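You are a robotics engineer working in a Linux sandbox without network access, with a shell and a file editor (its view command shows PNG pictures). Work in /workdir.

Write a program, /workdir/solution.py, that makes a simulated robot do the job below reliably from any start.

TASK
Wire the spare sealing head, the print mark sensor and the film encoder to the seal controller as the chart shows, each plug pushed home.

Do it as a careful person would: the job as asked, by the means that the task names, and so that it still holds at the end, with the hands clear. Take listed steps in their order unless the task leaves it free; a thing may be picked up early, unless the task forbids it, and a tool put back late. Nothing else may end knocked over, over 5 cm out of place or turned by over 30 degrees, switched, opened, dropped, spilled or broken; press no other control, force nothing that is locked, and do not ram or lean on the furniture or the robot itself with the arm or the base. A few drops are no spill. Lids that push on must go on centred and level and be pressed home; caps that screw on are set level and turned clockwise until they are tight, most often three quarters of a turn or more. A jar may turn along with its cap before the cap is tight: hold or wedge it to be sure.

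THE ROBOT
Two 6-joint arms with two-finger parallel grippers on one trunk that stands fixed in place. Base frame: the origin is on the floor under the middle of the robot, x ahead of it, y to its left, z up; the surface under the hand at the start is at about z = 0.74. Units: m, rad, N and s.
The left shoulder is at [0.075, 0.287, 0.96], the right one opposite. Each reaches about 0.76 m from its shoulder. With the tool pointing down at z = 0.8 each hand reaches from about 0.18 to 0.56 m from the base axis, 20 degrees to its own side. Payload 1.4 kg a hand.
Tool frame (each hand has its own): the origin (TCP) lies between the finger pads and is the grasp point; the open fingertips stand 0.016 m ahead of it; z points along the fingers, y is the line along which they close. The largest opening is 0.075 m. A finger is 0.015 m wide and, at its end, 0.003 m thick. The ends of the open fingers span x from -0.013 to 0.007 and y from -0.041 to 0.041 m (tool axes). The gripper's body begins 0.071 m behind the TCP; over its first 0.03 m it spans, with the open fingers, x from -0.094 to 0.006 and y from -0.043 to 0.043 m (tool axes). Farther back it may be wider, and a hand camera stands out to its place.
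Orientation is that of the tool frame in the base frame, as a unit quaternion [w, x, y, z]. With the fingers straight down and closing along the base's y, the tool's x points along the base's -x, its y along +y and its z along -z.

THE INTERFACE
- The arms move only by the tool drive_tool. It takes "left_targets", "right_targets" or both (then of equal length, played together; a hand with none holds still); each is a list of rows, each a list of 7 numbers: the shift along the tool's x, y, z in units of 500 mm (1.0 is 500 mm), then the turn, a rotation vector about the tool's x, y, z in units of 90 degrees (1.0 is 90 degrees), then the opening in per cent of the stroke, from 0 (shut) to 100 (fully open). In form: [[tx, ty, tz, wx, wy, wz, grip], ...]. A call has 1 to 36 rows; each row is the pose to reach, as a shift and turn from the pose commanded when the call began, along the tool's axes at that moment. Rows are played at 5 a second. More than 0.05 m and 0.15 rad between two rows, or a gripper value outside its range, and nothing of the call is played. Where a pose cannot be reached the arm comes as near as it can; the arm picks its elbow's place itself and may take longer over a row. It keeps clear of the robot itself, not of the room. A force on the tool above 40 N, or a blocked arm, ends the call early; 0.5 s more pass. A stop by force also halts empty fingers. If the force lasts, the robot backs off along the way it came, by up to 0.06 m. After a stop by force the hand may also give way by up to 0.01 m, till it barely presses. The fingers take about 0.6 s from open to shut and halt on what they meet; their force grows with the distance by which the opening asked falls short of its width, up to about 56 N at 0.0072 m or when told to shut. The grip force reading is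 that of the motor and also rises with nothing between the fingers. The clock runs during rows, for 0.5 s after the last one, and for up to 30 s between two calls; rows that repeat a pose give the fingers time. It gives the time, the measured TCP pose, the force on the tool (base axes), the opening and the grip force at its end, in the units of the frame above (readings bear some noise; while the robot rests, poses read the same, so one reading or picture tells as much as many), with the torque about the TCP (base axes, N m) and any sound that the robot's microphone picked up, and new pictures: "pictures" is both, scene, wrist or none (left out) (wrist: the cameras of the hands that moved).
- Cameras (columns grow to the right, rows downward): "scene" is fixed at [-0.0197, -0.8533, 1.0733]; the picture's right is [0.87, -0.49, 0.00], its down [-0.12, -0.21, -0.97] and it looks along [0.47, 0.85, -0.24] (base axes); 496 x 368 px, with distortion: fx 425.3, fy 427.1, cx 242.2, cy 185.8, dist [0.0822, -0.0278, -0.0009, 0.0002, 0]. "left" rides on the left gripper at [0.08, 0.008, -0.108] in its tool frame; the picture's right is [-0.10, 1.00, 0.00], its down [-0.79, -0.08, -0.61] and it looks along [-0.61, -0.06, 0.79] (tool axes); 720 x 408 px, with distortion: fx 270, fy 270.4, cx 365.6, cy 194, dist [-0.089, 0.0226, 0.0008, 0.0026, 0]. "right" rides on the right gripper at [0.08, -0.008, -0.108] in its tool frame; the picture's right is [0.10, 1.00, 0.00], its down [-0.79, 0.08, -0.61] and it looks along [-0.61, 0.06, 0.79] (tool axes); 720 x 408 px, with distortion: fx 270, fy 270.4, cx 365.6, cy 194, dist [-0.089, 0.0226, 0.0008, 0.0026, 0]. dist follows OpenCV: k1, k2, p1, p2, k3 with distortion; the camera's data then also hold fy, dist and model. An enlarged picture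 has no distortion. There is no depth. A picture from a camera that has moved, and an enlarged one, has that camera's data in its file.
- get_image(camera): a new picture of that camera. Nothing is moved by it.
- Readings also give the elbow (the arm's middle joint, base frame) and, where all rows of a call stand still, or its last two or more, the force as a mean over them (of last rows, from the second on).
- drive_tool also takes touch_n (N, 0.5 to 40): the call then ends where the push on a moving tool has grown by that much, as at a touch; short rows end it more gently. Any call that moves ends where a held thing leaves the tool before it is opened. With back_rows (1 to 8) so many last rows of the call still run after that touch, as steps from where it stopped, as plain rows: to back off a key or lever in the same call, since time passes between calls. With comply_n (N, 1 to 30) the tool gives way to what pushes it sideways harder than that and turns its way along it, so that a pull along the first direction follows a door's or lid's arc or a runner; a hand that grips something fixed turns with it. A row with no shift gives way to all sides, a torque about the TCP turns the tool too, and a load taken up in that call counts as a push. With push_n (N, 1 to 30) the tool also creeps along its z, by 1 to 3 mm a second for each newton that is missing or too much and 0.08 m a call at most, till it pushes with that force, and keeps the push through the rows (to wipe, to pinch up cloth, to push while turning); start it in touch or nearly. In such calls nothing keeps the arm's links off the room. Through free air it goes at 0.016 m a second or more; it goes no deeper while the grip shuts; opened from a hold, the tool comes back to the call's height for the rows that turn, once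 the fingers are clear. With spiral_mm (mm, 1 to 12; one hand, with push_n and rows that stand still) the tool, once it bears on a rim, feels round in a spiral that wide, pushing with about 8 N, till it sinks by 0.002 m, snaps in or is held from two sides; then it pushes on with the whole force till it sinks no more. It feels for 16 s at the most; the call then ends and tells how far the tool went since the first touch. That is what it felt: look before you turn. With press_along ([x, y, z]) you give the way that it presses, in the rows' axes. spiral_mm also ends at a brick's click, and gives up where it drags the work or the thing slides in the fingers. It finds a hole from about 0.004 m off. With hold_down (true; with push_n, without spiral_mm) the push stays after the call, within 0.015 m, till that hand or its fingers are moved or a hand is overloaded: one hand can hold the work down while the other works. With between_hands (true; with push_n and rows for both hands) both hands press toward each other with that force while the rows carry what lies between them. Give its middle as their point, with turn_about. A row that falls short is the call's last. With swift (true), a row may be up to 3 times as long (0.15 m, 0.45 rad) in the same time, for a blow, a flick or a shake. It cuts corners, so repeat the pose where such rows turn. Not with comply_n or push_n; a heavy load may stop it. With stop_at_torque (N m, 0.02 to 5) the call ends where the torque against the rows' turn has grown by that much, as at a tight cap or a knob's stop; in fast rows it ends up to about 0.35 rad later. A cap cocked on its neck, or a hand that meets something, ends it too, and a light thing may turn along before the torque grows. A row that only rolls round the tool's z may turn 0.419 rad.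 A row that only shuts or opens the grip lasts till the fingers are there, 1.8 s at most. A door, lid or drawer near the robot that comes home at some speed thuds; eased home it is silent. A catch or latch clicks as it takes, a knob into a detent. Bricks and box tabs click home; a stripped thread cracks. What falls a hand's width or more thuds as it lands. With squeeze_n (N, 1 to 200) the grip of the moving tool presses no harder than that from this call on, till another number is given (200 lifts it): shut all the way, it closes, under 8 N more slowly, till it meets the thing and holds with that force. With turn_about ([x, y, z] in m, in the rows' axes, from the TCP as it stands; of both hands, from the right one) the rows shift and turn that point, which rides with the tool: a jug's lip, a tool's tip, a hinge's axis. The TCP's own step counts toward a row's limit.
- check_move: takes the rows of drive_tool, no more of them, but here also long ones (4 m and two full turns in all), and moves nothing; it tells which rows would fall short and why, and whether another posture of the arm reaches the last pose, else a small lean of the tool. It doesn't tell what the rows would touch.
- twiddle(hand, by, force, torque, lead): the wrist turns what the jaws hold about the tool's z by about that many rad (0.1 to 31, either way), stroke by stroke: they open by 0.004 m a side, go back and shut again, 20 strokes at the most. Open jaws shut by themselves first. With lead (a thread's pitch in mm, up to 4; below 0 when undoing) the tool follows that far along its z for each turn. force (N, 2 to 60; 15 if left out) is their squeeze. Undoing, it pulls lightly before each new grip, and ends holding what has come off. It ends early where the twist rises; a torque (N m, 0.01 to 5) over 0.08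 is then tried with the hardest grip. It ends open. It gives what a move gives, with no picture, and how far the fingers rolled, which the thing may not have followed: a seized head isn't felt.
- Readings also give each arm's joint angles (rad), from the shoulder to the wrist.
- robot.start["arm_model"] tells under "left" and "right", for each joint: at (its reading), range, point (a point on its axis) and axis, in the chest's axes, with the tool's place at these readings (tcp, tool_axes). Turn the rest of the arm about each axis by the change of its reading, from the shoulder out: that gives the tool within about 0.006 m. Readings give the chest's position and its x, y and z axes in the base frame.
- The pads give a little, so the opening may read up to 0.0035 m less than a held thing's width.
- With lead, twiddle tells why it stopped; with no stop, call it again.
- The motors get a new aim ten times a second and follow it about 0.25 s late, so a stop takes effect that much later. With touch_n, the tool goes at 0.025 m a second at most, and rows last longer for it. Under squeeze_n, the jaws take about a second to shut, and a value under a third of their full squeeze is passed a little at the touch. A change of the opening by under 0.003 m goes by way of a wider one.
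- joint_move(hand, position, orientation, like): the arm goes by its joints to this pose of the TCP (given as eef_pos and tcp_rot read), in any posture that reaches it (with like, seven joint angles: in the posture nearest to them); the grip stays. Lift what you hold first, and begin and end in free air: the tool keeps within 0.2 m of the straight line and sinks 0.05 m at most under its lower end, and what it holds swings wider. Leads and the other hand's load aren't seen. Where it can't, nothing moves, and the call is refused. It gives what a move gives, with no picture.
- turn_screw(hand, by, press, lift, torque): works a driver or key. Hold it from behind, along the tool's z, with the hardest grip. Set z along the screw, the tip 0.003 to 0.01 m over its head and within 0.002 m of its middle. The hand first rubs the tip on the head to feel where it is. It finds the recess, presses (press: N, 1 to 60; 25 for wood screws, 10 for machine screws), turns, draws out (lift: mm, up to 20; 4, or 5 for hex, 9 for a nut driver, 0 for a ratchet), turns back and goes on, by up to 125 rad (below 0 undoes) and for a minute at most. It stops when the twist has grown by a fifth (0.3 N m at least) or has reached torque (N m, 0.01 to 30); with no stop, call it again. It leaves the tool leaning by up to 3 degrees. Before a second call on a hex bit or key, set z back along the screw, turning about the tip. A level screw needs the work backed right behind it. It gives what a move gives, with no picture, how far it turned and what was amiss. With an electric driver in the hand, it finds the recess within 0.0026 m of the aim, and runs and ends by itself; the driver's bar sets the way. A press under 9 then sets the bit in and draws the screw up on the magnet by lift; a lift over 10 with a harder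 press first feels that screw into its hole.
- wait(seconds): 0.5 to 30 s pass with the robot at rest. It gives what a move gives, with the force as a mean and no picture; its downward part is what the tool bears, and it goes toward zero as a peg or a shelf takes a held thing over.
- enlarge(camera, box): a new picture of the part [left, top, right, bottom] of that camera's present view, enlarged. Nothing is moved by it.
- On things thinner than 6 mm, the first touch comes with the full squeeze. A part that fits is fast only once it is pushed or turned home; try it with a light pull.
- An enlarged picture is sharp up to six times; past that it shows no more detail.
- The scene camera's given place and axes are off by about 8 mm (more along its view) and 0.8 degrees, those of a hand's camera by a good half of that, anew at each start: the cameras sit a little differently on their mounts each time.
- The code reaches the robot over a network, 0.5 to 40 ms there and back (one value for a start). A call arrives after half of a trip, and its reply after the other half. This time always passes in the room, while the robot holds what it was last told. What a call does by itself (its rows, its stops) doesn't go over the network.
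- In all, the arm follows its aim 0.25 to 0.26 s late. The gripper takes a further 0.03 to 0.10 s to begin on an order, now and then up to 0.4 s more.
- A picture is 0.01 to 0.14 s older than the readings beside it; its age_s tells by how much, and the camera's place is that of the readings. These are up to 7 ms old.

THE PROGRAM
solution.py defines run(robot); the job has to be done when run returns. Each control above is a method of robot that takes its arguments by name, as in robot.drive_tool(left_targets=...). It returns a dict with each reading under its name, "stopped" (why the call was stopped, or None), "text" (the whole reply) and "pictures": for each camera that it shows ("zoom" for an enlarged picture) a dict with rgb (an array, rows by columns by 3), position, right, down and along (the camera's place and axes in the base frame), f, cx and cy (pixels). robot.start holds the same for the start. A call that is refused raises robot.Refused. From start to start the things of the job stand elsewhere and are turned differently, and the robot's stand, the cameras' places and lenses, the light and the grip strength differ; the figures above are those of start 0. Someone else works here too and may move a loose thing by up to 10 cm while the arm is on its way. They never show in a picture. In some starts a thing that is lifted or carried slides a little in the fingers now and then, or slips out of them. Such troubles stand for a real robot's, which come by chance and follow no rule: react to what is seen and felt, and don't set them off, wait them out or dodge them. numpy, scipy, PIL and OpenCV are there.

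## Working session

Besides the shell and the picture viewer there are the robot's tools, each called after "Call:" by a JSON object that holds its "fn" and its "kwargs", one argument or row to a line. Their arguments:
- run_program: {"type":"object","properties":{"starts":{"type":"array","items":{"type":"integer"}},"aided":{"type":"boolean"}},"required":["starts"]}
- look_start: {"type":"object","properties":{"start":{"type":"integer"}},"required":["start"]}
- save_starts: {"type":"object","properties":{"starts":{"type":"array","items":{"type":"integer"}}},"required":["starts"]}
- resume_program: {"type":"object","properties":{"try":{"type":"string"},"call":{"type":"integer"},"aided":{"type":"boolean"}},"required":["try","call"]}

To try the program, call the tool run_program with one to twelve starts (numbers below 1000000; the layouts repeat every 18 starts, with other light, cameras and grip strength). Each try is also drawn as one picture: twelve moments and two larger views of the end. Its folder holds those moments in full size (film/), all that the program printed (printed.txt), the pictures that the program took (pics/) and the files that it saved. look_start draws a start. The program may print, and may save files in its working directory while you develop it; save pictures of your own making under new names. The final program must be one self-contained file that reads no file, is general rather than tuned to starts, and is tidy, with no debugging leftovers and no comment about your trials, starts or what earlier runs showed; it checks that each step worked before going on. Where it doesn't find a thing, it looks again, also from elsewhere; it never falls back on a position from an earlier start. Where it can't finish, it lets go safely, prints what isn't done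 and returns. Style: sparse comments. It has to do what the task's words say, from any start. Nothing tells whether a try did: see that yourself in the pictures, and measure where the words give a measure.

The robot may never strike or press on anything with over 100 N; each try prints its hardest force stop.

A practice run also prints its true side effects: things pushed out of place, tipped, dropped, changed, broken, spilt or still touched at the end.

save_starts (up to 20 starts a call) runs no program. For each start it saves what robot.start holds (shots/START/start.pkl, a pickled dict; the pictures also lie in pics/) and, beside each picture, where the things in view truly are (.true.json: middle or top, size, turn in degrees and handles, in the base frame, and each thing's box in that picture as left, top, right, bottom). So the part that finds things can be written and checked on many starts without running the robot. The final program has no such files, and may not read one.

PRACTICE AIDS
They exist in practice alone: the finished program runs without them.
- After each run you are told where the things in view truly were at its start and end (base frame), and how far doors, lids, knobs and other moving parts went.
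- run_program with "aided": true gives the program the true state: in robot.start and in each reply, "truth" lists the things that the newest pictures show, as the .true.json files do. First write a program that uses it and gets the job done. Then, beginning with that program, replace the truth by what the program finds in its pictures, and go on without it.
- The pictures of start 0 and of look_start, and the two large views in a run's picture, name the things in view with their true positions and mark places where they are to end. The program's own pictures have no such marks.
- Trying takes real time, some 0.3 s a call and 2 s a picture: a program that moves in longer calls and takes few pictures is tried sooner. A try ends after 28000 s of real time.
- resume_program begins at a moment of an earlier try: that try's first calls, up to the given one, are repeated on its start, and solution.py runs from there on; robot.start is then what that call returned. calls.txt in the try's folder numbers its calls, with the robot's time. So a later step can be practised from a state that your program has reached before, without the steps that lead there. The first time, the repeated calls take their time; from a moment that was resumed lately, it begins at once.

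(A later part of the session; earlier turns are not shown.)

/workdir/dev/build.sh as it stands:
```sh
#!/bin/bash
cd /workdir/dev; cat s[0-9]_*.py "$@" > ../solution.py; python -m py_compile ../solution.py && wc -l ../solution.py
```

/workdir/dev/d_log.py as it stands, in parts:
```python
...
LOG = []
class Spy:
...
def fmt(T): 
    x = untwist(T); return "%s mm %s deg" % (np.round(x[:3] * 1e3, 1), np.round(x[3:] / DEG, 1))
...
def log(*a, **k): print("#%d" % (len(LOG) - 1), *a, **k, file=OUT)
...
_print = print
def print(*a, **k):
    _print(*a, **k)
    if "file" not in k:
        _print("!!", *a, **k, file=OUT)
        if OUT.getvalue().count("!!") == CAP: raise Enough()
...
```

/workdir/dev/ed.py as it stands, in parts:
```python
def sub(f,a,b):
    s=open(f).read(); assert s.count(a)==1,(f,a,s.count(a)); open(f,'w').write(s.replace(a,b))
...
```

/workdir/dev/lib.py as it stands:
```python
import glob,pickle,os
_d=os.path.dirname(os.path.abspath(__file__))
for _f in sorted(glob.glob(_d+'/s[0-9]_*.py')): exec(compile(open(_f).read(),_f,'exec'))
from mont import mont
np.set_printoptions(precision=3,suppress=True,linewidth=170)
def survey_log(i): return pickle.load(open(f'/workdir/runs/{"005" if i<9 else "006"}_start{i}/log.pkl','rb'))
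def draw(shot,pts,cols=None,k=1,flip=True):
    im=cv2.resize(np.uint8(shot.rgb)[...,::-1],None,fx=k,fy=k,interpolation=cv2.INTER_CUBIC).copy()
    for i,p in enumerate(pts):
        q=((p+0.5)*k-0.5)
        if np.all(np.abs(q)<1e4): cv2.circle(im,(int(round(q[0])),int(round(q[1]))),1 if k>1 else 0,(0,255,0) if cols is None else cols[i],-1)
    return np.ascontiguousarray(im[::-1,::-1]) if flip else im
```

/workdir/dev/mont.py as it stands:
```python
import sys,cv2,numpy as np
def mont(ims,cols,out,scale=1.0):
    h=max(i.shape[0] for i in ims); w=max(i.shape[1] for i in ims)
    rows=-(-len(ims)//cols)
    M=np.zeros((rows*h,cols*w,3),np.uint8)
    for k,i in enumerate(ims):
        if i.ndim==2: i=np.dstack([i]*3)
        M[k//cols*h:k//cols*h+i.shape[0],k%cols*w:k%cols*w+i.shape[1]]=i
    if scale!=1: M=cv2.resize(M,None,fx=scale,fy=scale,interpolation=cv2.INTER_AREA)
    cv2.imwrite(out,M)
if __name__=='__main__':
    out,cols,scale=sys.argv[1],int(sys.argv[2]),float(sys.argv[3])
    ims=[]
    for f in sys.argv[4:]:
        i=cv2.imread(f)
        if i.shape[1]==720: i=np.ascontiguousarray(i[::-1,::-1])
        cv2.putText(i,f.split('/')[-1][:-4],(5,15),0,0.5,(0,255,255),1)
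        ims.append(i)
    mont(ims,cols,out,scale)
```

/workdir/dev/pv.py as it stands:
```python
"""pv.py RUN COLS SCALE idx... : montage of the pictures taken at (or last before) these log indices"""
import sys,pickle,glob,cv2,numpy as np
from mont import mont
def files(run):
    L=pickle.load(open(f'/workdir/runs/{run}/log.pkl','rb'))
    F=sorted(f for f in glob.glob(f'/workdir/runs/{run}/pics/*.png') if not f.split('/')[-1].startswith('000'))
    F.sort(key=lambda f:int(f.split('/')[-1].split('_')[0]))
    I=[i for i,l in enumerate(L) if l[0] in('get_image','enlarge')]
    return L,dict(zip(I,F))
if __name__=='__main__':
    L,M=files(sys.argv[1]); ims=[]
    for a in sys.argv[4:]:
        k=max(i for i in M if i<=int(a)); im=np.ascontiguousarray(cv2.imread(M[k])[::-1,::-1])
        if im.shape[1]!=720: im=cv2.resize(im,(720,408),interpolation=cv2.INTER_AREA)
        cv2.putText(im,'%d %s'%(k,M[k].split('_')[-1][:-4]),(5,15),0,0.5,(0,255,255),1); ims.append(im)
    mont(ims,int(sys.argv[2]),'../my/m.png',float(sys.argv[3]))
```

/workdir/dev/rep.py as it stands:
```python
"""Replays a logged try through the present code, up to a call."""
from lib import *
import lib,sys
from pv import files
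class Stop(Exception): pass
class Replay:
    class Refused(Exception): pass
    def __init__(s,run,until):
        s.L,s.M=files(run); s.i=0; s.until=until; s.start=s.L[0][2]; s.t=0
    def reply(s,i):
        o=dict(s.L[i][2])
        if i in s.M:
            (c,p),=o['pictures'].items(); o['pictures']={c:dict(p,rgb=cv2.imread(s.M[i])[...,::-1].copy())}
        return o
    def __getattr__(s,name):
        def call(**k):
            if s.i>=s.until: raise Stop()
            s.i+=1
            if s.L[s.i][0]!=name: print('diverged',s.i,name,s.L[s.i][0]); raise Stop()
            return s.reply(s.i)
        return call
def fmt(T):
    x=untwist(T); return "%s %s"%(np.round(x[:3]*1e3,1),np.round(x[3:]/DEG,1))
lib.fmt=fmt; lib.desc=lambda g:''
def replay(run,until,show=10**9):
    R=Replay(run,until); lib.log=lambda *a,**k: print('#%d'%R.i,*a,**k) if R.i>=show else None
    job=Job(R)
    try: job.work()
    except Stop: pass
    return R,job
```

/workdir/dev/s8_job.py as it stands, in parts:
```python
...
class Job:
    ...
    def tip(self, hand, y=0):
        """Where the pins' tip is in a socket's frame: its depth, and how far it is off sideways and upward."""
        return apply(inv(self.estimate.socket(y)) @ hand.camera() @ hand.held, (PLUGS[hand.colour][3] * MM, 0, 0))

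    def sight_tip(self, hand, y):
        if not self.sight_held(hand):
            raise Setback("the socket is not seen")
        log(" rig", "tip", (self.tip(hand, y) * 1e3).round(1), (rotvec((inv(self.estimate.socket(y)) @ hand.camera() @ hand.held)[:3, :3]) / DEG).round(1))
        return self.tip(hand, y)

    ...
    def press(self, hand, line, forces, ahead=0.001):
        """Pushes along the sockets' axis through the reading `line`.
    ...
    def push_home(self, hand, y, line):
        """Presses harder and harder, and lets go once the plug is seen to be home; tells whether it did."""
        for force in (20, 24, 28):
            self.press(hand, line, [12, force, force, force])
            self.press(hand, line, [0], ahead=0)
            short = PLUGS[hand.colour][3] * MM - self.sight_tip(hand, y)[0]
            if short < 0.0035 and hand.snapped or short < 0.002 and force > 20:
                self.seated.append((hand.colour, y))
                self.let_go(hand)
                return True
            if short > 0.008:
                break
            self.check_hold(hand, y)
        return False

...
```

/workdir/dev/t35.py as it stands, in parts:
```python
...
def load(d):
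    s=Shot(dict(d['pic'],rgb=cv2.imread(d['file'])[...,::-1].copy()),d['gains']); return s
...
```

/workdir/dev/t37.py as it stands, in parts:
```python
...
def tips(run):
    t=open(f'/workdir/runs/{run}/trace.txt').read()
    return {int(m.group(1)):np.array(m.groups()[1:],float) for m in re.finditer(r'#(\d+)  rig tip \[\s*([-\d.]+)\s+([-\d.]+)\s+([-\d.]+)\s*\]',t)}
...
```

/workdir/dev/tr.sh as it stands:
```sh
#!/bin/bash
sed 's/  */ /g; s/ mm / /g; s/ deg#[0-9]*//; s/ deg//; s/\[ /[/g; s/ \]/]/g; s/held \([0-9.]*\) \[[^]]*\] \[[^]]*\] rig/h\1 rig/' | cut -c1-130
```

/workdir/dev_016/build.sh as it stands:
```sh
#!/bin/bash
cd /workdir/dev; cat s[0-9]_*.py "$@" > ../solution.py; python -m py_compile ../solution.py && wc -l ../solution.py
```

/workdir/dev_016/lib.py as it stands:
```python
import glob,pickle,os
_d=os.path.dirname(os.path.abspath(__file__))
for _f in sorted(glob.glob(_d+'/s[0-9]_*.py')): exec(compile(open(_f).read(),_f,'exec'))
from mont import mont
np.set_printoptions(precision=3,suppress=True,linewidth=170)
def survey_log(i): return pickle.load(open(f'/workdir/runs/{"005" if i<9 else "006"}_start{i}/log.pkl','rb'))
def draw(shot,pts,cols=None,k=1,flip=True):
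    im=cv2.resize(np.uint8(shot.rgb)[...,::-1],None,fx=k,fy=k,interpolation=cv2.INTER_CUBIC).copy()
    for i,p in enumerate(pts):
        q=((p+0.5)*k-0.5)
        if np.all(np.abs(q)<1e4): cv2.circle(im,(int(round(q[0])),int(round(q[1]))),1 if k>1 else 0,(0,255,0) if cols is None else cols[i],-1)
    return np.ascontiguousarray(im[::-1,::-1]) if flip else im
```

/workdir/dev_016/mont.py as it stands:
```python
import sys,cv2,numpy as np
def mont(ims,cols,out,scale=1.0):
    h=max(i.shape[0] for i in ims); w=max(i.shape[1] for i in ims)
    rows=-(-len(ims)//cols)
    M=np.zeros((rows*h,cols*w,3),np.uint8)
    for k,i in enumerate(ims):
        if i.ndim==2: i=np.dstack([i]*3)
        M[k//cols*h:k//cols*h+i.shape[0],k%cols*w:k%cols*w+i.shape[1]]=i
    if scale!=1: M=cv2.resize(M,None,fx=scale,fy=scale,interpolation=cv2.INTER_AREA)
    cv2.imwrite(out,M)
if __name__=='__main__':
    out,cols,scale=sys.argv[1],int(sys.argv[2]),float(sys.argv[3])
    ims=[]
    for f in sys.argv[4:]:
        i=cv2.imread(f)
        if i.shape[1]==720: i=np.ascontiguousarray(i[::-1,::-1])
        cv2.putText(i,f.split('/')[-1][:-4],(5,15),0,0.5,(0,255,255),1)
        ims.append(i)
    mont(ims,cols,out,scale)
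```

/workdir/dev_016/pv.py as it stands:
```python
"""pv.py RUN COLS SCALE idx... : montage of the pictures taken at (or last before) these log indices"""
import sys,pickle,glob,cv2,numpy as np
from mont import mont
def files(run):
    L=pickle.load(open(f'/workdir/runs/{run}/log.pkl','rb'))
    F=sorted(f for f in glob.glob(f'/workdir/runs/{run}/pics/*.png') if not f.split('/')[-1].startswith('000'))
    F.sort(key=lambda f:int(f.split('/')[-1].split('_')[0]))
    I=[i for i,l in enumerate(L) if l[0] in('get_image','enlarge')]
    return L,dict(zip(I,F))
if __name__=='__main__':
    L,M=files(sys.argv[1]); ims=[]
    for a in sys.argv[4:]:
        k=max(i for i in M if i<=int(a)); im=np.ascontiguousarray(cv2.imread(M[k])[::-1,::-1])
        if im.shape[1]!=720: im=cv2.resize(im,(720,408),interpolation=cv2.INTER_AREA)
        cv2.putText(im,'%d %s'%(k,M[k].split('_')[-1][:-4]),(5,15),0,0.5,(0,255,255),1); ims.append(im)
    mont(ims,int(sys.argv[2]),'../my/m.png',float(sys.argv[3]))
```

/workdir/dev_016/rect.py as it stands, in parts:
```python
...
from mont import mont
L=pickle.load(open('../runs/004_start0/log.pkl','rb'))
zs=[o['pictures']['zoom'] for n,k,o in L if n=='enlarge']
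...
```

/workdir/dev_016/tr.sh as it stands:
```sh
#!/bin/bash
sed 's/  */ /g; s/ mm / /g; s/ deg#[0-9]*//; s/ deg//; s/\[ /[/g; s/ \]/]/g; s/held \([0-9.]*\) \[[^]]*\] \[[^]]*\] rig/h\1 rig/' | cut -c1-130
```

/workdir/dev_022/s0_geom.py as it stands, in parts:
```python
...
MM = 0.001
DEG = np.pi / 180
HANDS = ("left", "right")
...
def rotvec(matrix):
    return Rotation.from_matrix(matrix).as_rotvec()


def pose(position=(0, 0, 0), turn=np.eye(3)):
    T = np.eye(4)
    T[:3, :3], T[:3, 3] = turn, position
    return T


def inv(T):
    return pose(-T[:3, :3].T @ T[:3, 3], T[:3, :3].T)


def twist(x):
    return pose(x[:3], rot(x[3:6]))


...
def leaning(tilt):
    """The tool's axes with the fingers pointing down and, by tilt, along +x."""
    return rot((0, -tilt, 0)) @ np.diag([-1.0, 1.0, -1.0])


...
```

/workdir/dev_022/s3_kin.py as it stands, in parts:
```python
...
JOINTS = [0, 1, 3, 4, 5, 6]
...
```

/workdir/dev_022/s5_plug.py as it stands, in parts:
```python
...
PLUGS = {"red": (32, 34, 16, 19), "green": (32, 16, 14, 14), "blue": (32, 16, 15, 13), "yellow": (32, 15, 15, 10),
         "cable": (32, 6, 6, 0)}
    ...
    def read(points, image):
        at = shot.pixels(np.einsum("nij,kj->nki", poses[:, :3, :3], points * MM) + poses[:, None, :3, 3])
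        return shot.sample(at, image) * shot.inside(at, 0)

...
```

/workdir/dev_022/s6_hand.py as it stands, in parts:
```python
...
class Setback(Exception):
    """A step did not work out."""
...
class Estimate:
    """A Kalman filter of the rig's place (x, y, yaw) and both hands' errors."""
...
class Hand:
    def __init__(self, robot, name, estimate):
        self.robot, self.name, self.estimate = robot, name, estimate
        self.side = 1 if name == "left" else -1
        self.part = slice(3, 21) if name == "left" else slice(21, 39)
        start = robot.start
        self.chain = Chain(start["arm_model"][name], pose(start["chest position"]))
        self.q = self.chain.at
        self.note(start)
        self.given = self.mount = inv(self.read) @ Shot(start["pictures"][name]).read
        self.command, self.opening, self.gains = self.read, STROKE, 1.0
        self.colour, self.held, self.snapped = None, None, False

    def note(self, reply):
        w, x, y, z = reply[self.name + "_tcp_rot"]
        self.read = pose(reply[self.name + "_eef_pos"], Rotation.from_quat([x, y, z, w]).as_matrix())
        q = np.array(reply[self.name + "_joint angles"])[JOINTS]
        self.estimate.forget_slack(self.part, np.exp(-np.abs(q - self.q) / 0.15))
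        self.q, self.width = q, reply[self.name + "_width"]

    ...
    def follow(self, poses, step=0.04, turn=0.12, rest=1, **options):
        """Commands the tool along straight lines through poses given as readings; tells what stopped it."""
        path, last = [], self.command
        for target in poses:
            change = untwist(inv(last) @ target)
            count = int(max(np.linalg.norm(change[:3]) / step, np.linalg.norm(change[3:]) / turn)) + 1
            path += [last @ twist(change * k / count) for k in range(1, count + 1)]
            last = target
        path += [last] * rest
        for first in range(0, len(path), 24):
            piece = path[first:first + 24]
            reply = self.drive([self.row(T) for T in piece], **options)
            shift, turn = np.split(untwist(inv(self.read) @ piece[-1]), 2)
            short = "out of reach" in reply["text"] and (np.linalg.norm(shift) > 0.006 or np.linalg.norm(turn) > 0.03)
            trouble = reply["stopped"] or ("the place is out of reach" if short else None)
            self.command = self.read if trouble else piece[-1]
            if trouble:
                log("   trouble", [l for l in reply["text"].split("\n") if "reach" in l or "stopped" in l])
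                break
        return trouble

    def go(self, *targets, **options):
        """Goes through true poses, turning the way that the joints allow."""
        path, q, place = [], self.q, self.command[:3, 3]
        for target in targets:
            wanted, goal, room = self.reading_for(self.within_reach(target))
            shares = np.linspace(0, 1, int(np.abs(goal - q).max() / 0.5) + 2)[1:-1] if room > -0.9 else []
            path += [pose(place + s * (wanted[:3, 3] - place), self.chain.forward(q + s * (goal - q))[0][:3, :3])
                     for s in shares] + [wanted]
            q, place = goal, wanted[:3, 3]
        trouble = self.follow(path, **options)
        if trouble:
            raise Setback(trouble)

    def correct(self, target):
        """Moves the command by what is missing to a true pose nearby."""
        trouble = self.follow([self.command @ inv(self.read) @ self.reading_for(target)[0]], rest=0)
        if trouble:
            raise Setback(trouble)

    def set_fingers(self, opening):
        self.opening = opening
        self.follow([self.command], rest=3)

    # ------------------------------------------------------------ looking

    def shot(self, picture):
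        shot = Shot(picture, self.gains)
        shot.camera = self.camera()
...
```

```bash
cd /workdir/dev; grep -H "down miss" ../runs/0{18,21,22,23}_*/trace.txt | sed 's/trace.txt//; s/..\/runs\///' | awk -F'[][]' '{split($2,a," "); if (a[3]<-7.5 || a[1]<-9) print}'; grep -H -B4 "did not close" ../runs/023_*/trace.txt | sed 's/trace.txt//; s/..\/runs\/023_start//' | ./tr.sh | cut -c1-100; python - <<'E'
import cv2,numpy as np
from pv import files
from mont import mont
ims=[]
for run,i in (('023_start201',221),('023_start227',52),('023_start253',293),('023_start292',248)):
    L,M=files(run); im=np.ascontiguousarray(cv2.imread(M[i])[::-1,::-1]); cv2.putText(im,run+' %d'%i,(5,15),0,0.5,(0,255,255),1); ims.append(im)
mont(ims,2,'../my/m.png',1)
E
```

```text
018_start1/:#23   down miss [-3.2  0.2 -7.8]
022_start156/:#550   down miss [-12.5  -1.1  -4. ]
023_start156/:#80   down miss [-12.3   4.7 -16.1]
023_start156/:#239   down miss [-14.8   0.4  -3.1]
023_start156/:#268   down miss [ -7.9   0.2 -12.3]
023_start201/:#223   down miss [ -7.2   0.  -12.6]
023_start201/:#394   down miss [-7.5  0.6 -8.2]
023_start201/:#412   down miss [-3.7  4.2 -9.1]
023_start214/:#70   down miss [-10.9  -0.  -11.9]
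023_start227/:#54   down miss [-11.5   5.  -14.8]
023_start227/:#324   down miss [-9.4  0.2 -4.2]
023_start240/:#126   down miss [-13.4   6.2   0.5]
023_start240/:#235   down miss [ 4.6  7.1 -8.8]
023_start240/:#537   down miss [-1.8  4.5 -9.7]
023_start240/:#720   down miss [-3.5  3.8 -8.7]
023_start292/:#80   down miss [-12.2   6.8 -15.3]
023_start292/:#239   down miss [ -6.9  -4.3 -13.1]
023_start292/:#250   down miss [ -6.6  -5.5 -13.9]
023_start5611/:#244   down miss [-1.9  3.9 -8.9]
156/-#79 close 0.89 1 [-0.4 -1.5 0.2] [-0.1 0.4 -3.6]
156/-#79 grip 0.8 left y12 l0 t30 47
156/-#80 down miss [-12.3 4.7 -16.1]
156/-#82 width -34.0
156/:!! Setback: the fingers did not close on the plug alone.
--
156/-#267 close 0.72 1 [0.7 0. -0.2] [-0.2 -0.1 -0.1]
156/-#267 grip 0.0 right y0 l0 t30 32
156/-#268 down miss [-7.9 0.2 -12.3]
156/-#270 width -16.0
156/:!! Setback: the fingers did not close on the plug alone.
--
201/-#222 grip 0.0 right y0 l0 t30 32
201/-#223 down miss [-7.2 0. -12.6]
201/-#225 trouble ['stopped in row 2 (right hand): the force on the tool passed its limit at 40 N (t
201/-#225 width -16.0
201/:!! Setback: the fingers did not close on the plug alone.
--
292/-#238 close 0.80 1 [-2.4 1.3 -0.9] [0.4 0.4 -1.4]
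292/-#238 grip 0.0 right y0 l0 t30 32
292/-#239 down miss [-6.9 -4.3 -13.1]
292/-#241 width -16.0
292/:!! Setback: the fingers did not close on the plug alone.
```

```bash
cd /workdir/dev; python - <<'E'
import pickle,numpy as np
L=pickle.load(open('/workdir/runs/023_start156/log.pkl','rb'))
print(L[67][2]['text'][:1200]); print(list(L[67][2].keys()))
E
cat > t40.py <<'E'
from rep import *
import lib
run=sys.argv[1]; of=Hand.follow
def f(self,poses,*a,**k):
    r=of(self,poses,*a,**k)
    if self.robot.i>=int(sys.argv[2]): print(self.robot.i,self.name,'read-command',((self.read[:3,3]-self.command[:3,3])*1e3).round(1),(rotvec(self.read[:3,:3]@self.command[:3,:3].T)/DEG).round(1),(r or '')[:50])
    return r
Hand.follow=f
replay(run,int(sys.argv[3]))
E
python t40.py 023_start156 50 81
```

```text
time: 110.4
left_eef_pos: [0.5019, 0.0458, 0.7867]
left_tcp_rot: [0.265, 0.0, 0.964, 0.014]
left_force: [0.5, 0.1, -1.7]
left_mean force: [-17.74, 0.51, -0.05]
left_ft_torque: [0.01, 0.09, -0.01]
left_width: 0.015
left_grasp_force: 59.1
left_joint angles: [0.581, 0.841, 0.0, 1.452, 0.401, 1.878, 0.51]
left_elbow: [0.2411, 0.1811, 1.1359]
right_eef_pos: [0.3158, -0.2889, 1.0016]
right_tcp_rot: [0.067, 0.006, 0.998, 0.01]
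right_force: [-0.8, 0.5, 0.1]
right_mean force: [-0.17, -0.04, 0.05]
right_ft_torque: [0.02, 0.01, 0.01]
right_width: 0.0268
right_grasp_force: 0.1
right_joint angles: [0.026, -0.016, 0.0, 1.74, 1.281, 1.555, 0.042]
right_elbow: [0.0761, -0.3001, 1.2241]
left joints allow a turn about the tool's z of: [2.618, -1.571]
chest position: [-0.0, 0.0001, 0.9599]
chest axes: [[1.0, 0.0, 0.0], [0.0, 1.0, 0.0], [0.0, 0.0, 1.0]]
heard: snap
stops so far: 1
stopped in row 8 (left hand): the arm was blocked; the commanded pose is now the measured one
['stopped', 'text', 'time', 'left_eef_pos', 'left_tcp_rot', 'left_force', 'left_mean force', 'left_ft_torque', 'left_width', 'left_grasp_force', 'left_joint angles', 'left_elbow', 'right_eef_pos', 'right_tcp_rot', 'right_force', 'right_mean force', 'right_ft_torque', 'right_width', 'right_grasp_force', 'right_joint angles', 'right_elbow', "left joints allow a turn about the tool's z of", 'chest position', 'chest axes', 'heard', 'stops so far', 'stopped in row 8 (left hand)', 'pictures']
50 left read-command [ 1.8 -0.9  3.9] [-0.4 -0.4  0.1] 
51 left read-command [-0.8  0.6 -2.9] [ 0.3  0.3 -0.1] 
54 left read-command [-2.5  0.6  2. ] [ 0.4  0.2 -0.2] 
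57 left read-command [-2.4  1.6  0.7] [ 0.3  0.2 -0. ] 
58 left read-command [-1.9 -0.9  1.7] [-0. -0.  0.] 
59 left read-command [-0.8 -1.8  2.1] [-0.2 -0.3  0.2] 
60 left read-command [ 0.4 -1.4  2.6] [-0.1 -0.4 -0.1] 
63 left read-command [-4.2 -0.   1.3] [ 0.1  0.2 -0.3] 
64 left read-command [-17.6   3.1 -11.2] [ 1.3  4.2 -1.2] 
65 left read-command [-34.2   4.5 -20.7] [ 2.2  7.2 -2.1] 
66 left read-command [-48.3   5.3 -33.2] [ 3.3 10.6 -3.2] 
67 left read-command [0. 0. 0.] [0. 0. 0.] stopped in row 8 (left hand): the arm was blocked;
68 left read-command [0.  0.2 1. ] [-0.5 -0.   0.1] 
71 left read-command [1.6 1.1 2.1] [-0.1 -0.7  0.3] 
72 left read-command [ 1.7  1.2 -2.4] [ 0.1 -0.5  0.3] 
73 left read-command [ 0.3 -2.3 -2.5] [ 0.3 -1.1  0.7] 
76 right read-command [-2.   1.   2.2] [-0.4  0.1 -0.6] 
77 left read-command [ 9.3 -0.2  3.7] [-0.2 -1.3  0.9] 
80 left read-command [12.3 -4.9 16.3] [-1.4 -2.1  0.8] 
81 left read-command [ 22.7 -12.9  30.5] [-3.5 -3.8  1.2] 
```

```bash
cd /workdir/dev; grep -v "trouble" ../runs/023_start240/trace.txt | ./tr.sh | grep -E "STEP|!!|survey|hold|press \[9|grip|width" | awk '/STEP connect -105|STEP connect -212/{p=1} p' | cut -c1-105 | head -70
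```

```text
#259 STEP connect -105 t=349
#262 grip 0.0 right y0 l0 t30 31
#265 width -1.1
#268 held 0.56 [1.6 -0. 1.5] [-0.6 0.9 0.6] hold [-29.7 0.2 8.9] [0.6 -0.9 -0.5] room 8.1
#271 hold [-29.9 0.3 9.] [0.6 -1.1 -0.7] room 8.3
#294 press [9] tip 1.7 
#299 hold [-29.7 0.2 8.9] [0.6 -1.1 -0.9] room 8.1
#324 press [9] tip 2.4 
#328 hold [-29.6 0.2 8.9] [0.5 -1.1 -0.7] room 8.0
#336 press [9] tip 2.7 
!! Setback: the plug does not go in.
#346 survey y(71,-127,12) b(201,-92,84) y(100,-486,-72) b(169,-544,-78) 
#346 STEP connect -105 t=423
#349 grip 0.0 right y0 l0 t30 31
#352 width -1.1
#355 held 0.44 [2.4 -0.1 1.9] [0.1 0.2 0.6] hold [-30.5 0.4 8.9] [-0.2 -0.2 -0.5] room 8.2
#358 hold [-30.7 0.3 9.] [-0.1 -0.1 -0.7] room 8.4
#369 press [9] tip 2.7 
#374 hold [-30.8 0.3 9.2] [-0. 0.5 -0.8] room 8.1
#382 press [9] tip 2.7 
#386 hold [-30.9 0.3 9.2] [0. 0.6 -0.8] room 8.1
#404 press [9] tip 2.4 
!! Setback: the plug does not go in.
#414 survey b(201,-92,84) y(105,-473,-72) y(70,-87,18) b(168,-545,-78) 
#414 STEP connect -105 t=479
#417 grip 0.0 right y0 l0 t30 31
#420 width -1.1
#423 held 0.49 [5.9 -0. 1.4] [-0.8 -0.1 0.7] hold [-33.9 0.3 9.6] [0.8 0.1 -0.7] room 11.6
#426 hold [-33.9 0.3 9.6] [0.7 0. -0.9] room 11.5
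#448 press [9] tip 2.4 
#453 hold [-33.5 0.3 9.4] [0.6 -0.2 -1.3] room 11.1
#468 press [9] tip 1.7 
#472 hold [-33.4 0.3 9.3] [0.5 -0.3 -1.] room 11.1
#489 press [9] tip 2.3 
!! Setback: the plug does not go in.
#498 survey y(70,-163,-5) b(201,-90,84) y(105,-474,-66) b(169,-544,-78) 
#498 STEP connect -35 t=548
#501 grip 0.4 right y0 l9 t30 32
#504 width -0.7
#507 held 0.52 [3. -0.4 0.5] [-1.7 0.4 -0.3] hold [-31. -0.1 11.5] [1.7 -0.3 0.3] room 9.4
#510 hold [-30.5 0.1 11.3] [1.7 -0.7 0.2] room 9.1
#520 press [9] tip 5.9 
#524 hold [-31.3 -0. 11.4] [2. -1.9 0.2] room 10.5
#533 survey b(197,-403,-90) y(104,-476,-54) y(47,-144,6) 
#533 STEP connect -212 t=589
#536 grip 0.0 right y0 l0 t30 31
#539 width -0.9
#542 held 0.56 [-0.5 0.2 0.7] [-0.5 -0.1 0.7] hold [-27.5 0. 10.2] [0.5 0.1 -0.7] room 5.6
#545 hold [-27.1 0.1 10.1] [0.3 -0.1 -0.8] room 5.2
#555 press [9] tip 3.7 
#560 hold [-26.6 0.2 9.8] [0.1 -0. -0.7] room 4.7
#577 press [9] tip -0.0 
#582 hold [-26.5 0.2 9.8] [0.1 -0.2 -0.7] room 4.6
#595 press [9] tip 2.5 
!! Setback: the plug does not go in.
#605 survey y(71,-218,6) y(51,-140,-12) b(197,-394,-96) 
#605 STEP connect -212 t=651
#608 grip 0.0 right y0 l0 t30 31
#611 width -0.7
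#614 held 0.53 [0.2 0.1 1.3] [0.2 0.2 0.8] hold [-28.2 0.4 9.5] [-0.2 -0.2 -0.8] room 6.3
#617 hold [-28.1 0.3 9.4] [-0.3 -0.3 -1.1] room 6.2
#624 press [9] tip 5.6 
#633 survey b(197,-395,-96) y(49,-139,-12) 
#633 STEP connect -314.7 t=681
#636 grip 0.0 right y0 l0 t30 32
#639 width -1.1
#642 held 0.55 [0.9 0.1 0.5] [0. 0. 0.3] hold [-28.9 0.1 10.4] [-0. -0. -0.3] room 6.5
#645 hold [-28.3 0.1 10.2] [-0.2 -0.1 -0.2] room 6.0
#662 press [9] tip 9.4 
#670 survey y(52,-134,-12) 
```

```bash
cd /workdir/dev; grep -v "trouble" ../runs/023_start240/trace.txt | ./tr.sh | grep -E "^#(27[0-9]|28[0-9]|29[0-9]|3[0-3][0-9]|36[0-9]|37[0-9]|38[0-2]) " | grep -v "hold" | cut -c1-80; python t40.py 023_start240 356 369 | tail -9; python pv.py 023_start240 2 1 290 332 365 378
```

```text
#271 h0.49 rig tip [-18.2 -7.8 5.6] [-1.4 -0.9 -0.3]
#276 h0.49 rig tip [-3. -1.2 0.9] [-0.2 -0.4 -0.1]
#279 h0.52 rig tip [-4.2 -1.4 -0.3] [-0.2 -0. -0.2]
#286 h0.52 rig tip [-1.8 0.5 1.8] [0. -0.4 -0.2]
#290 h0.52 rig tip [-4. 0.4 0.2] [-0. -0.1 0.1]
#292 press [3.5] tip 0.4 
#293 press [6] tip 0.9 
#294 press [9] tip 1.7 
#296 press [0] tip -16.4 
#299 h0.54 rig tip [-16.7 -11.7 5.5] [-1.5 -1.2 -1.3]
#306 h0.53 rig tip [-3.8 2.2 0.2] [0.2 -0.2 0.1]
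#313 h0.53 rig tip [-1.9 0.1 2.9] [-0. -0.2 -0.2]
#320 h0.54 rig tip [-3.1 0.7 1.3] [0.2 0. 0.1]
#322 press [3.5] tip 1.0 
#323 press [6] tip 1.4 
#324 press [9] tip 2.4 
#328 h0.53 rig tip [-16.1 -11.4 2.9] [-1.2 -0.9 -1.1]
#332 h0.53 rig tip [-3.4 -0.9 -0.3] [-0.3 -0.2 -0.3]
#334 press [3.5] tip 1.0 
#335 press [6] tip 1.6 
#336 press [9] tip 2.7 
#338 press [0] tip -16.4 
#362 h0.53 rig tip [-4. -1.4 0.5] [-0.3 -0.5 -0.2]
#365 h0.52 rig tip [-4.5 -0.3 -0.3] [0.1 -0.3 -0.1]
#367 press [3.5] tip 0.9 
#368 press [6] tip 1.3 
#369 press [9] tip 2.7 
#371 press [0] tip -15.9 
#374 h0.53 rig tip [-16.3 -10.9 5.6] [-0.9 -1.7 -1.2]
#378 h0.52 rig tip [-3.9 -0.1 1.3] [-0.3 -0.5 -0.2]
#380 press [3.5] tip 0.8 
#381 press [6] tip 1.9 
#382 press [9] tip 2.7 
Setback: the plug does not go in.
356 right read-command [-3.  -8.2  6.3] [-1.2 -1.5 -1.4] 
359 right read-command [-2.  -9.6  6.9] [-1.4 -1.5 -1.3] 
360 right read-command [-2.6 -9.3  6.6] [-1.5 -1.4 -1.2] 
363 right read-command [-1.3 -9.7  6.3] [-1.2 -1.7 -1.2] 
366 right read-command [-4.7 -9.4  5.3] [-1.2 -1.1 -1.2] 
367 right read-command [-21.2  -5.7 -12.8] [-0.8  3.8  0.4] 
368 right read-command [-37.   -7.3 -24. ] [-1.4  7.2  0.9] 
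369 right read-command [-53.1  -8.8 -38. ] [-2.2 11.4  1.5] 
```

```bash
cd /workdir/dev; cat > d_sync.py <<'E'
def run(robot):
    robot = Spy(robot); est = Estimate()
    for name in HANDS:
        h = Hand(robot, name, est); s = h.side
        def off(tag): _print(name[0], tag, ((h.read[:3,3]-h.command[:3,3])*1e3).round(1), (rotvec(h.read[:3,:3]@h.command[:3,:3].T)/DEG).round(1))
        P = pose((0.29, 0.2*s, 1.0), leaning(8*DEG)); Q = pose((0.42, 0.3*s, 0.9), leaning(30*DEG))
        def tour(tag):
            h.follow([Q]); off(tag+" Q"); h.follow([P]); off(tag+" P")
        def jm(T):
            x, y, z, w = Rotation.from_matrix(T[:3,:3]).as_quat()
            t=robot.t
            r = robot.joint_move(hand=name, position=T[:3,3].tolist(), orientation=[w,x,y,z], like=[float(v) for v in LOG[-1][2][name+"_joint angles"]])
            h.note(r); h.command = T; off("jm %.1fs %s" % (robot.t-t, r["stopped"]))
            return r
        h.follow([P]); tour("a"); tour("b")
        r = jm(P); tour("c")
        h.command = h.command @ twist(np.array([0.006,-0.005,0.004,0.02,-0.02,0.02])); tour("desync")
        r = jm(P); tour("d")
        if s > 0: _print([l for l in r["text"].split("\n") if not l.startswith(("left_","right_","chest"))])
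E
./build.sh d_log.py d_sync.py
```

```text
1593 ../solution.py
```

Call:
{"fn": "run_program", "kwargs": {
  "starts": [3]
}}

```text
start 3: the program ran to its end; ended at 41 s after 26 calls; force stops 0; side effects: none; picture: runs/024_start3/film.png
truly, at the start (base frame, m): green probe lead middle [0.438, 0.155, 0.743]; green plug middle [0.44, 0.382, 0.747], turned 0.0 degrees; green plug middle [0.439, -0.072, 0.747], turned -178.0 degrees; red heater lead middle [0.344, 0.143, 0.743]; red plug middle [0.356, 0.373, 0.748], turned -3.0 degrees; red plug middle [0.331, -0.086, 0.748], turned 177.0 degrees; blue encoder lead middle [0.3, -0.011, 0.743]; blue plug middle [0.289, 0.216, 0.747], turned 3.0 degrees; blue plug middle [0.312, -0.237, 0.747], turned -177.0 degrees; yellow eye lead middle [0.409, -0.043, 0.743]; yellow plug middle [0.382, 0.18, 0.747], turned 8.0 degrees; yellow plug middle [0.444, -0.266, 0.747], turned -172.0 degrees
truly, at the end (base frame, m): green probe lead middle [0.438, 0.155, 0.743]; green plug middle [0.44, 0.382, 0.747], turned 0.0 degrees; green plug middle [0.439, -0.072, 0.747], turned -178.0 degrees; red heater lead middle [0.344, 0.143, 0.743]; red plug middle [0.356, 0.373, 0.748], turned -3.0 degrees; red plug middle [0.331, -0.086, 0.748], turned 177.0 degrees; blue encoder lead middle [0.3, -0.011, 0.743]; blue plug middle [0.289, 0.216, 0.747], turned 3.0 degrees; blue plug middle [0.312, -0.237, 0.747], turned -177.0 degrees; yellow eye lead middle [0.409, -0.043, 0.743]; yellow plug middle [0.382, 0.18, 0.747], turned 8.0 degrees; yellow plug middle [0.444, -0.266, 0.747], turned -172.0 degrees
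l a Q [-2.   2.2  0.7] [ 0.  -0.3  0.4]
l a P [-1.6  3.2 -2.8] [-0.   0.2  0.3]
l b Q [-1.7 -2.4  3.6] [-0.2 -0.3  0.2]
l b P [-1.1  0.6 -1.9] [ 0.1  0.1 -0.1]
l jm 0.8s None [ 0.   1.5 -0.4] [-0.  -0.   0.1]
l c Q [ 0.5 -0.2  1.8] [ 0.2 -0.3  0.1]
l c P [ 0.5  0.5 -2. ] [ 0.2  0.3 -0.1]
l desync Q [1.  9.3 5.5] [0.9 0.9 1.2]
l desync P [5.3 5.4 0.4] [1.1 1.5 1.2]
l jm 0.7s None [1.  0.9 0. ] [-0.   0.2  0.3]
l d Q [-2.8 -0.6  2.6] [ 0.3 -0.3  0.1]
l d P [-2.3  1.1 -3.4] [0.1 0.3 0. ]
['time: 16.6']
r a Q [-1.9  1.   3.7] [-0.3 -0.1 -0.3]
r a P [ 1.3  3.1 -3.2] [-0.2  0.2  0.2]
r b Q [2.8 3.  3.2] [-0.1 -0.4 -0.3]
r b P [-0.1  2.2 -2.7] [-0.2  0.3  0.2]
r jm 0.8s None [-0.5  0.2 -2.2] [-0.2  0.4  0.1]
r c Q [-2.4  0.2  2.1] [-0.3 -0.3 -0.2]
r c P [ 0.6 -4.2 -0.5] [-0.1  0.1 -0.2]
r desync Q [9.2 8.5 0.7] [0.9 0.8 1.2]
r desync P [ 7.4  4.4 -0.2] [0.8 1.5 1.4]
r jm 0.7s None [ 0.3 -0.5  0.5] [ 0.4  0.2 -0.2]
r d Q [-0.8  1.2  0.5] [-0.1 -0.5 -0.3]
r d P [ 1.  -1.1 -5.6] [-0.1  0.1  0.2]
```

```bash
cd /workdir/dev; python - <<'E'
from ed import *
f='s6_hand.py'
sub(f,'''        self.colour, self.held, self.snapped = None, None, False
''','''        self.colour, self.held, self.snapped, self.adrift = None, None, False, False
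''')
sub(f,'''        q = np.array(reply[self.name + "_joint angles"])[JOINTS]
''','''        self.angles = [float(angle) for angle in reply[self.name + "_joint angles"]]
        q = np.array(self.angles)[JOINTS]
''')
sub(f,'''            self.command = self.read if trouble else piece[-1]
            if trouble:
''','''            self.command = piece[-1]
            if trouble:
                self.command, self.adrift = self.read, True
''')
sub(f,'''        trouble = self.follow(path, **options)
        if trouble:
            raise Setback(trouble)
''','''        trouble = self.follow(path, **options)
        if trouble:
            raise Setback(trouble)
        if self.adrift:
            self.command_anew()

    def command_anew(self):
        """Rows are relative, and a stop leaves the commanded pose uncertain; a move by the joints pins it down."""
        x, y, z, w = Rotation.from_matrix(self.command[:3, :3]).as_quat().tolist()
        with suppress(self.robot.Refused):
            reply = self.robot.joint_move(hand=self.name, position=self.command[:3, 3].tolist(),
                                          orientation=[w, x, y, z], like=self.angles)
            self.note(reply)
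            log("   anew", reply["stopped"], fmt(inv(self.command) @ self.read))
            self.adrift = bool(reply["stopped"])
            if self.adrift:
                self.command = self.read
''')
f='s8_job.py'
sub(f,'''        for force in (20, 24, 28):
            self.press(hand, line, [12, force, force, force])
            self.press(hand, line, [0], ahead=0)
            short = PLUGS[hand.colour][3] * MM - self.sight_tip(hand, y)[0]
''','''        pins = PLUGS[hand.colour][3] * MM
        for force in (19, 23, 27):
            self.press(hand, line, [11, force, force, force, 0], ahead=max(pins - self.tip(hand)[0], 0.001))
            short = pins - self.sight_tip(hand, y)[0]
''')
sub(f,'short < 0.002 and force > 20:','short < 0.002 and force > 19:')
E
sed -i 's/\[11, force/[12, force/; s/(19, 23, 27)/(20, 24, 28)/; s/force > 19:/force > 20:/' s8_job.py; ./final.sh
grep -v "trouble" ../runs/023_start266/trace.txt | ./tr.sh | grep -E "STEP|!!|survey|close|tug|cable" | tail -32 | cut -c1-110; grep -n "inspect" ../runs/023_start156/trace.txt | tail -4 | ./tr.sh; ls ../runs/023_start266/film | tail -4
```

```text
1534 ../solution.py
undefined []
long lines []
#257 survey b(178,-404,-90) y(90,-487,-72) 
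#257 STEP connect -212 t=340
#260 close 0.94 1 [0.4 -7.2 1.] [-0.5 -0.5 -2.2]
#286 survey b(195,-335,-72) 
#286 STEP connect -314.7 t=372
#289 close 0.88 1 [1. -2.1 0.5] [-0.2 0.4 1.]
#341 survey g(31,-131,-96) 
#341 STEP connect 105 t=424
!! Setback: there is no room to take the plug.
#341 tug 0 5.8 y0 l18 t30 16 [-20. -95. -34.]
#341 tug 1 8.3 y0 l0 t10 16 [-21. -82. -34.]
#341 tug 5 11.2 y168 l-9 t10 24 [-41. -34. -34.]
#341 tug 6 4.8 y-168 l-27 t10 18 [-46. -23. -34.]
#341 tug 7 6.8 y180 l-27 t30 16 [-49. -12. -34.]
#347 cable width 0.0 [-1.1 -0.1 -0.4]
#350 cable width 0.0 [0.2 0.7 1.8]
#353 cable width 0.0 [-1.4 -1.1 2.9]
#360 survey g(29,-131,-96) 
#360 STEP connect 105 t=474
#364 close 0.15 1 [-17.5 -21.1 0.3] [0.2 1.4 -143.9]
!! Setback: the plug is not where it was seen.
#369 survey g(29,-131,-96) 
#369 STEP connect 105 t=497
!! Setback: the plug is not where it was seen.
#377 survey g(29,-132,-96) 
#377 STEP connect 105 t=520
!! Setback: the plug is not where it was seen.
#385 survey g(29,-132,-96) 
#385 STEP connect 105 t=543
!! Setback: the plug is not where it was seen.
#393 survey g(29,-132,-96) 
#413 survey g(27,-131,-90) 
206:#401 inspect yellow -105 0.94 [-0.1 0.4 -0.1] [1.8 0.7 -2.8]
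207:#402 inspect blue -35 0.88 [0.3 0. -0.5] [1. -0.1 0.2]
208:#405 inspect yellow -212 0.93 [-0.2 0.3 -0.1] [1.9 -0.1 0.1]
209:#406 inspect blue -314.7 0.92 [-0.1 -1.1 -0.2] [-2.1 -1.4 -0.6]
08_318s.png
09_398s.png
10_491s.png
11_604s.png
```

```bash
cd /workdir/dev; python - <<'E'
import cv2,numpy as np
from pv import files
from mont import mont
ims=[]
for run,i in (('023_start266',364),('023_start266',363),('023_start156',405),('023_start156',402)):
    L,M=files(run); k=max(j for j in M if j<=i); im=np.ascontiguousarray(cv2.imread(M[k])[::-1,::-1]); cv2.putText(im,run+' %d'%k,(5,15),0,0.5,(0,255,255),1); ims.append(im)
mont(ims,2,'../my/m.png',1)
E
```

```text
(no output)
```

View /workdir/my/m.png

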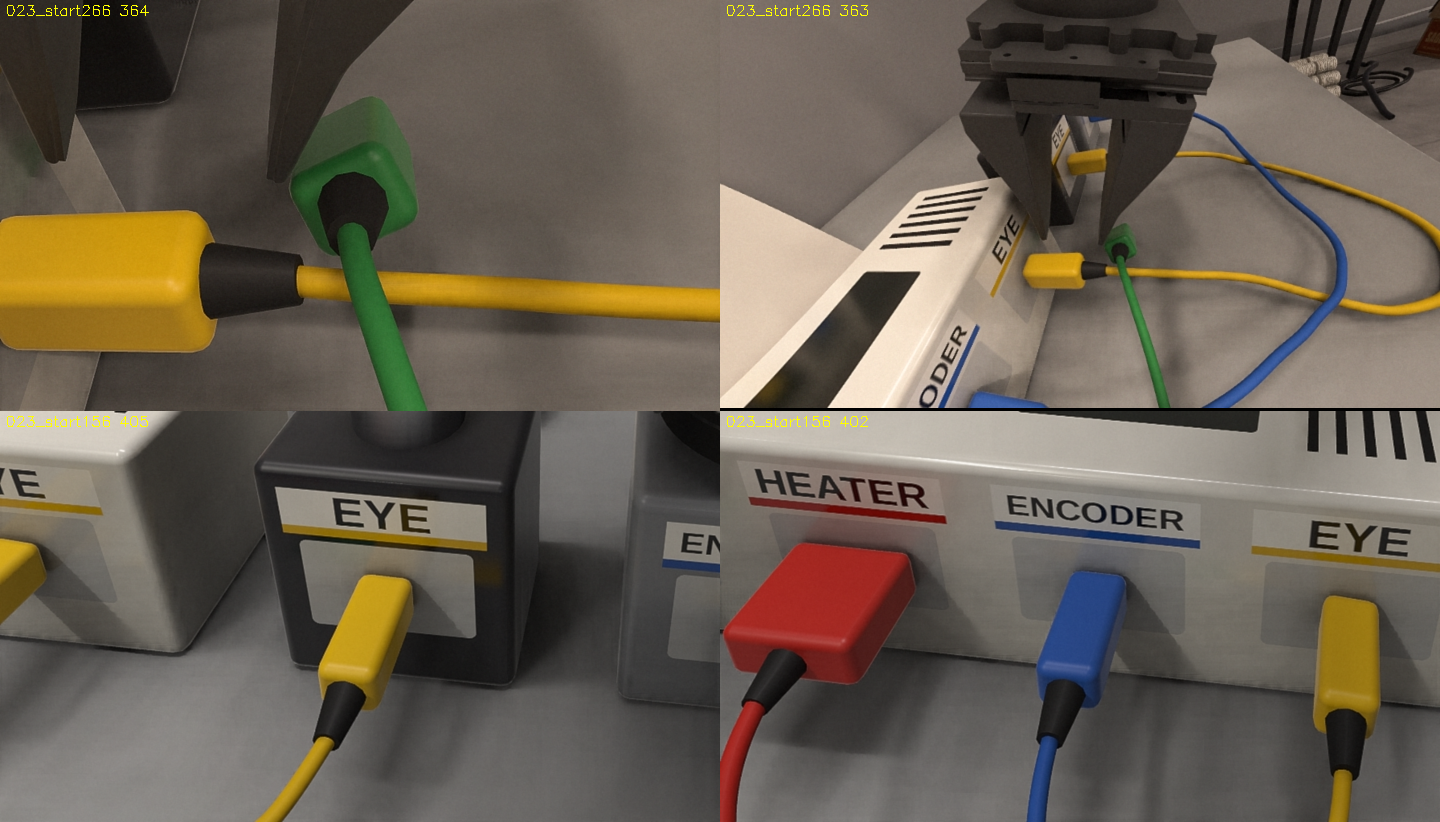

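```bash
cd /workdir/dev; cat > d_test2.py <<'E'
_push = Job.push_home
FORCED = []
def _push_home(self, hand, y, line):
    if hand not in FORCED:
        FORCED.append(hand); log("FORCED block", y)
        self.press(hand, line, [12, 20, 20, 20])
    return _push(self, hand, y, line)
Job.push_home = _push_home
E
./build.sh d_log.py d_test2.py
```

```text
1598 ../solution.py
```

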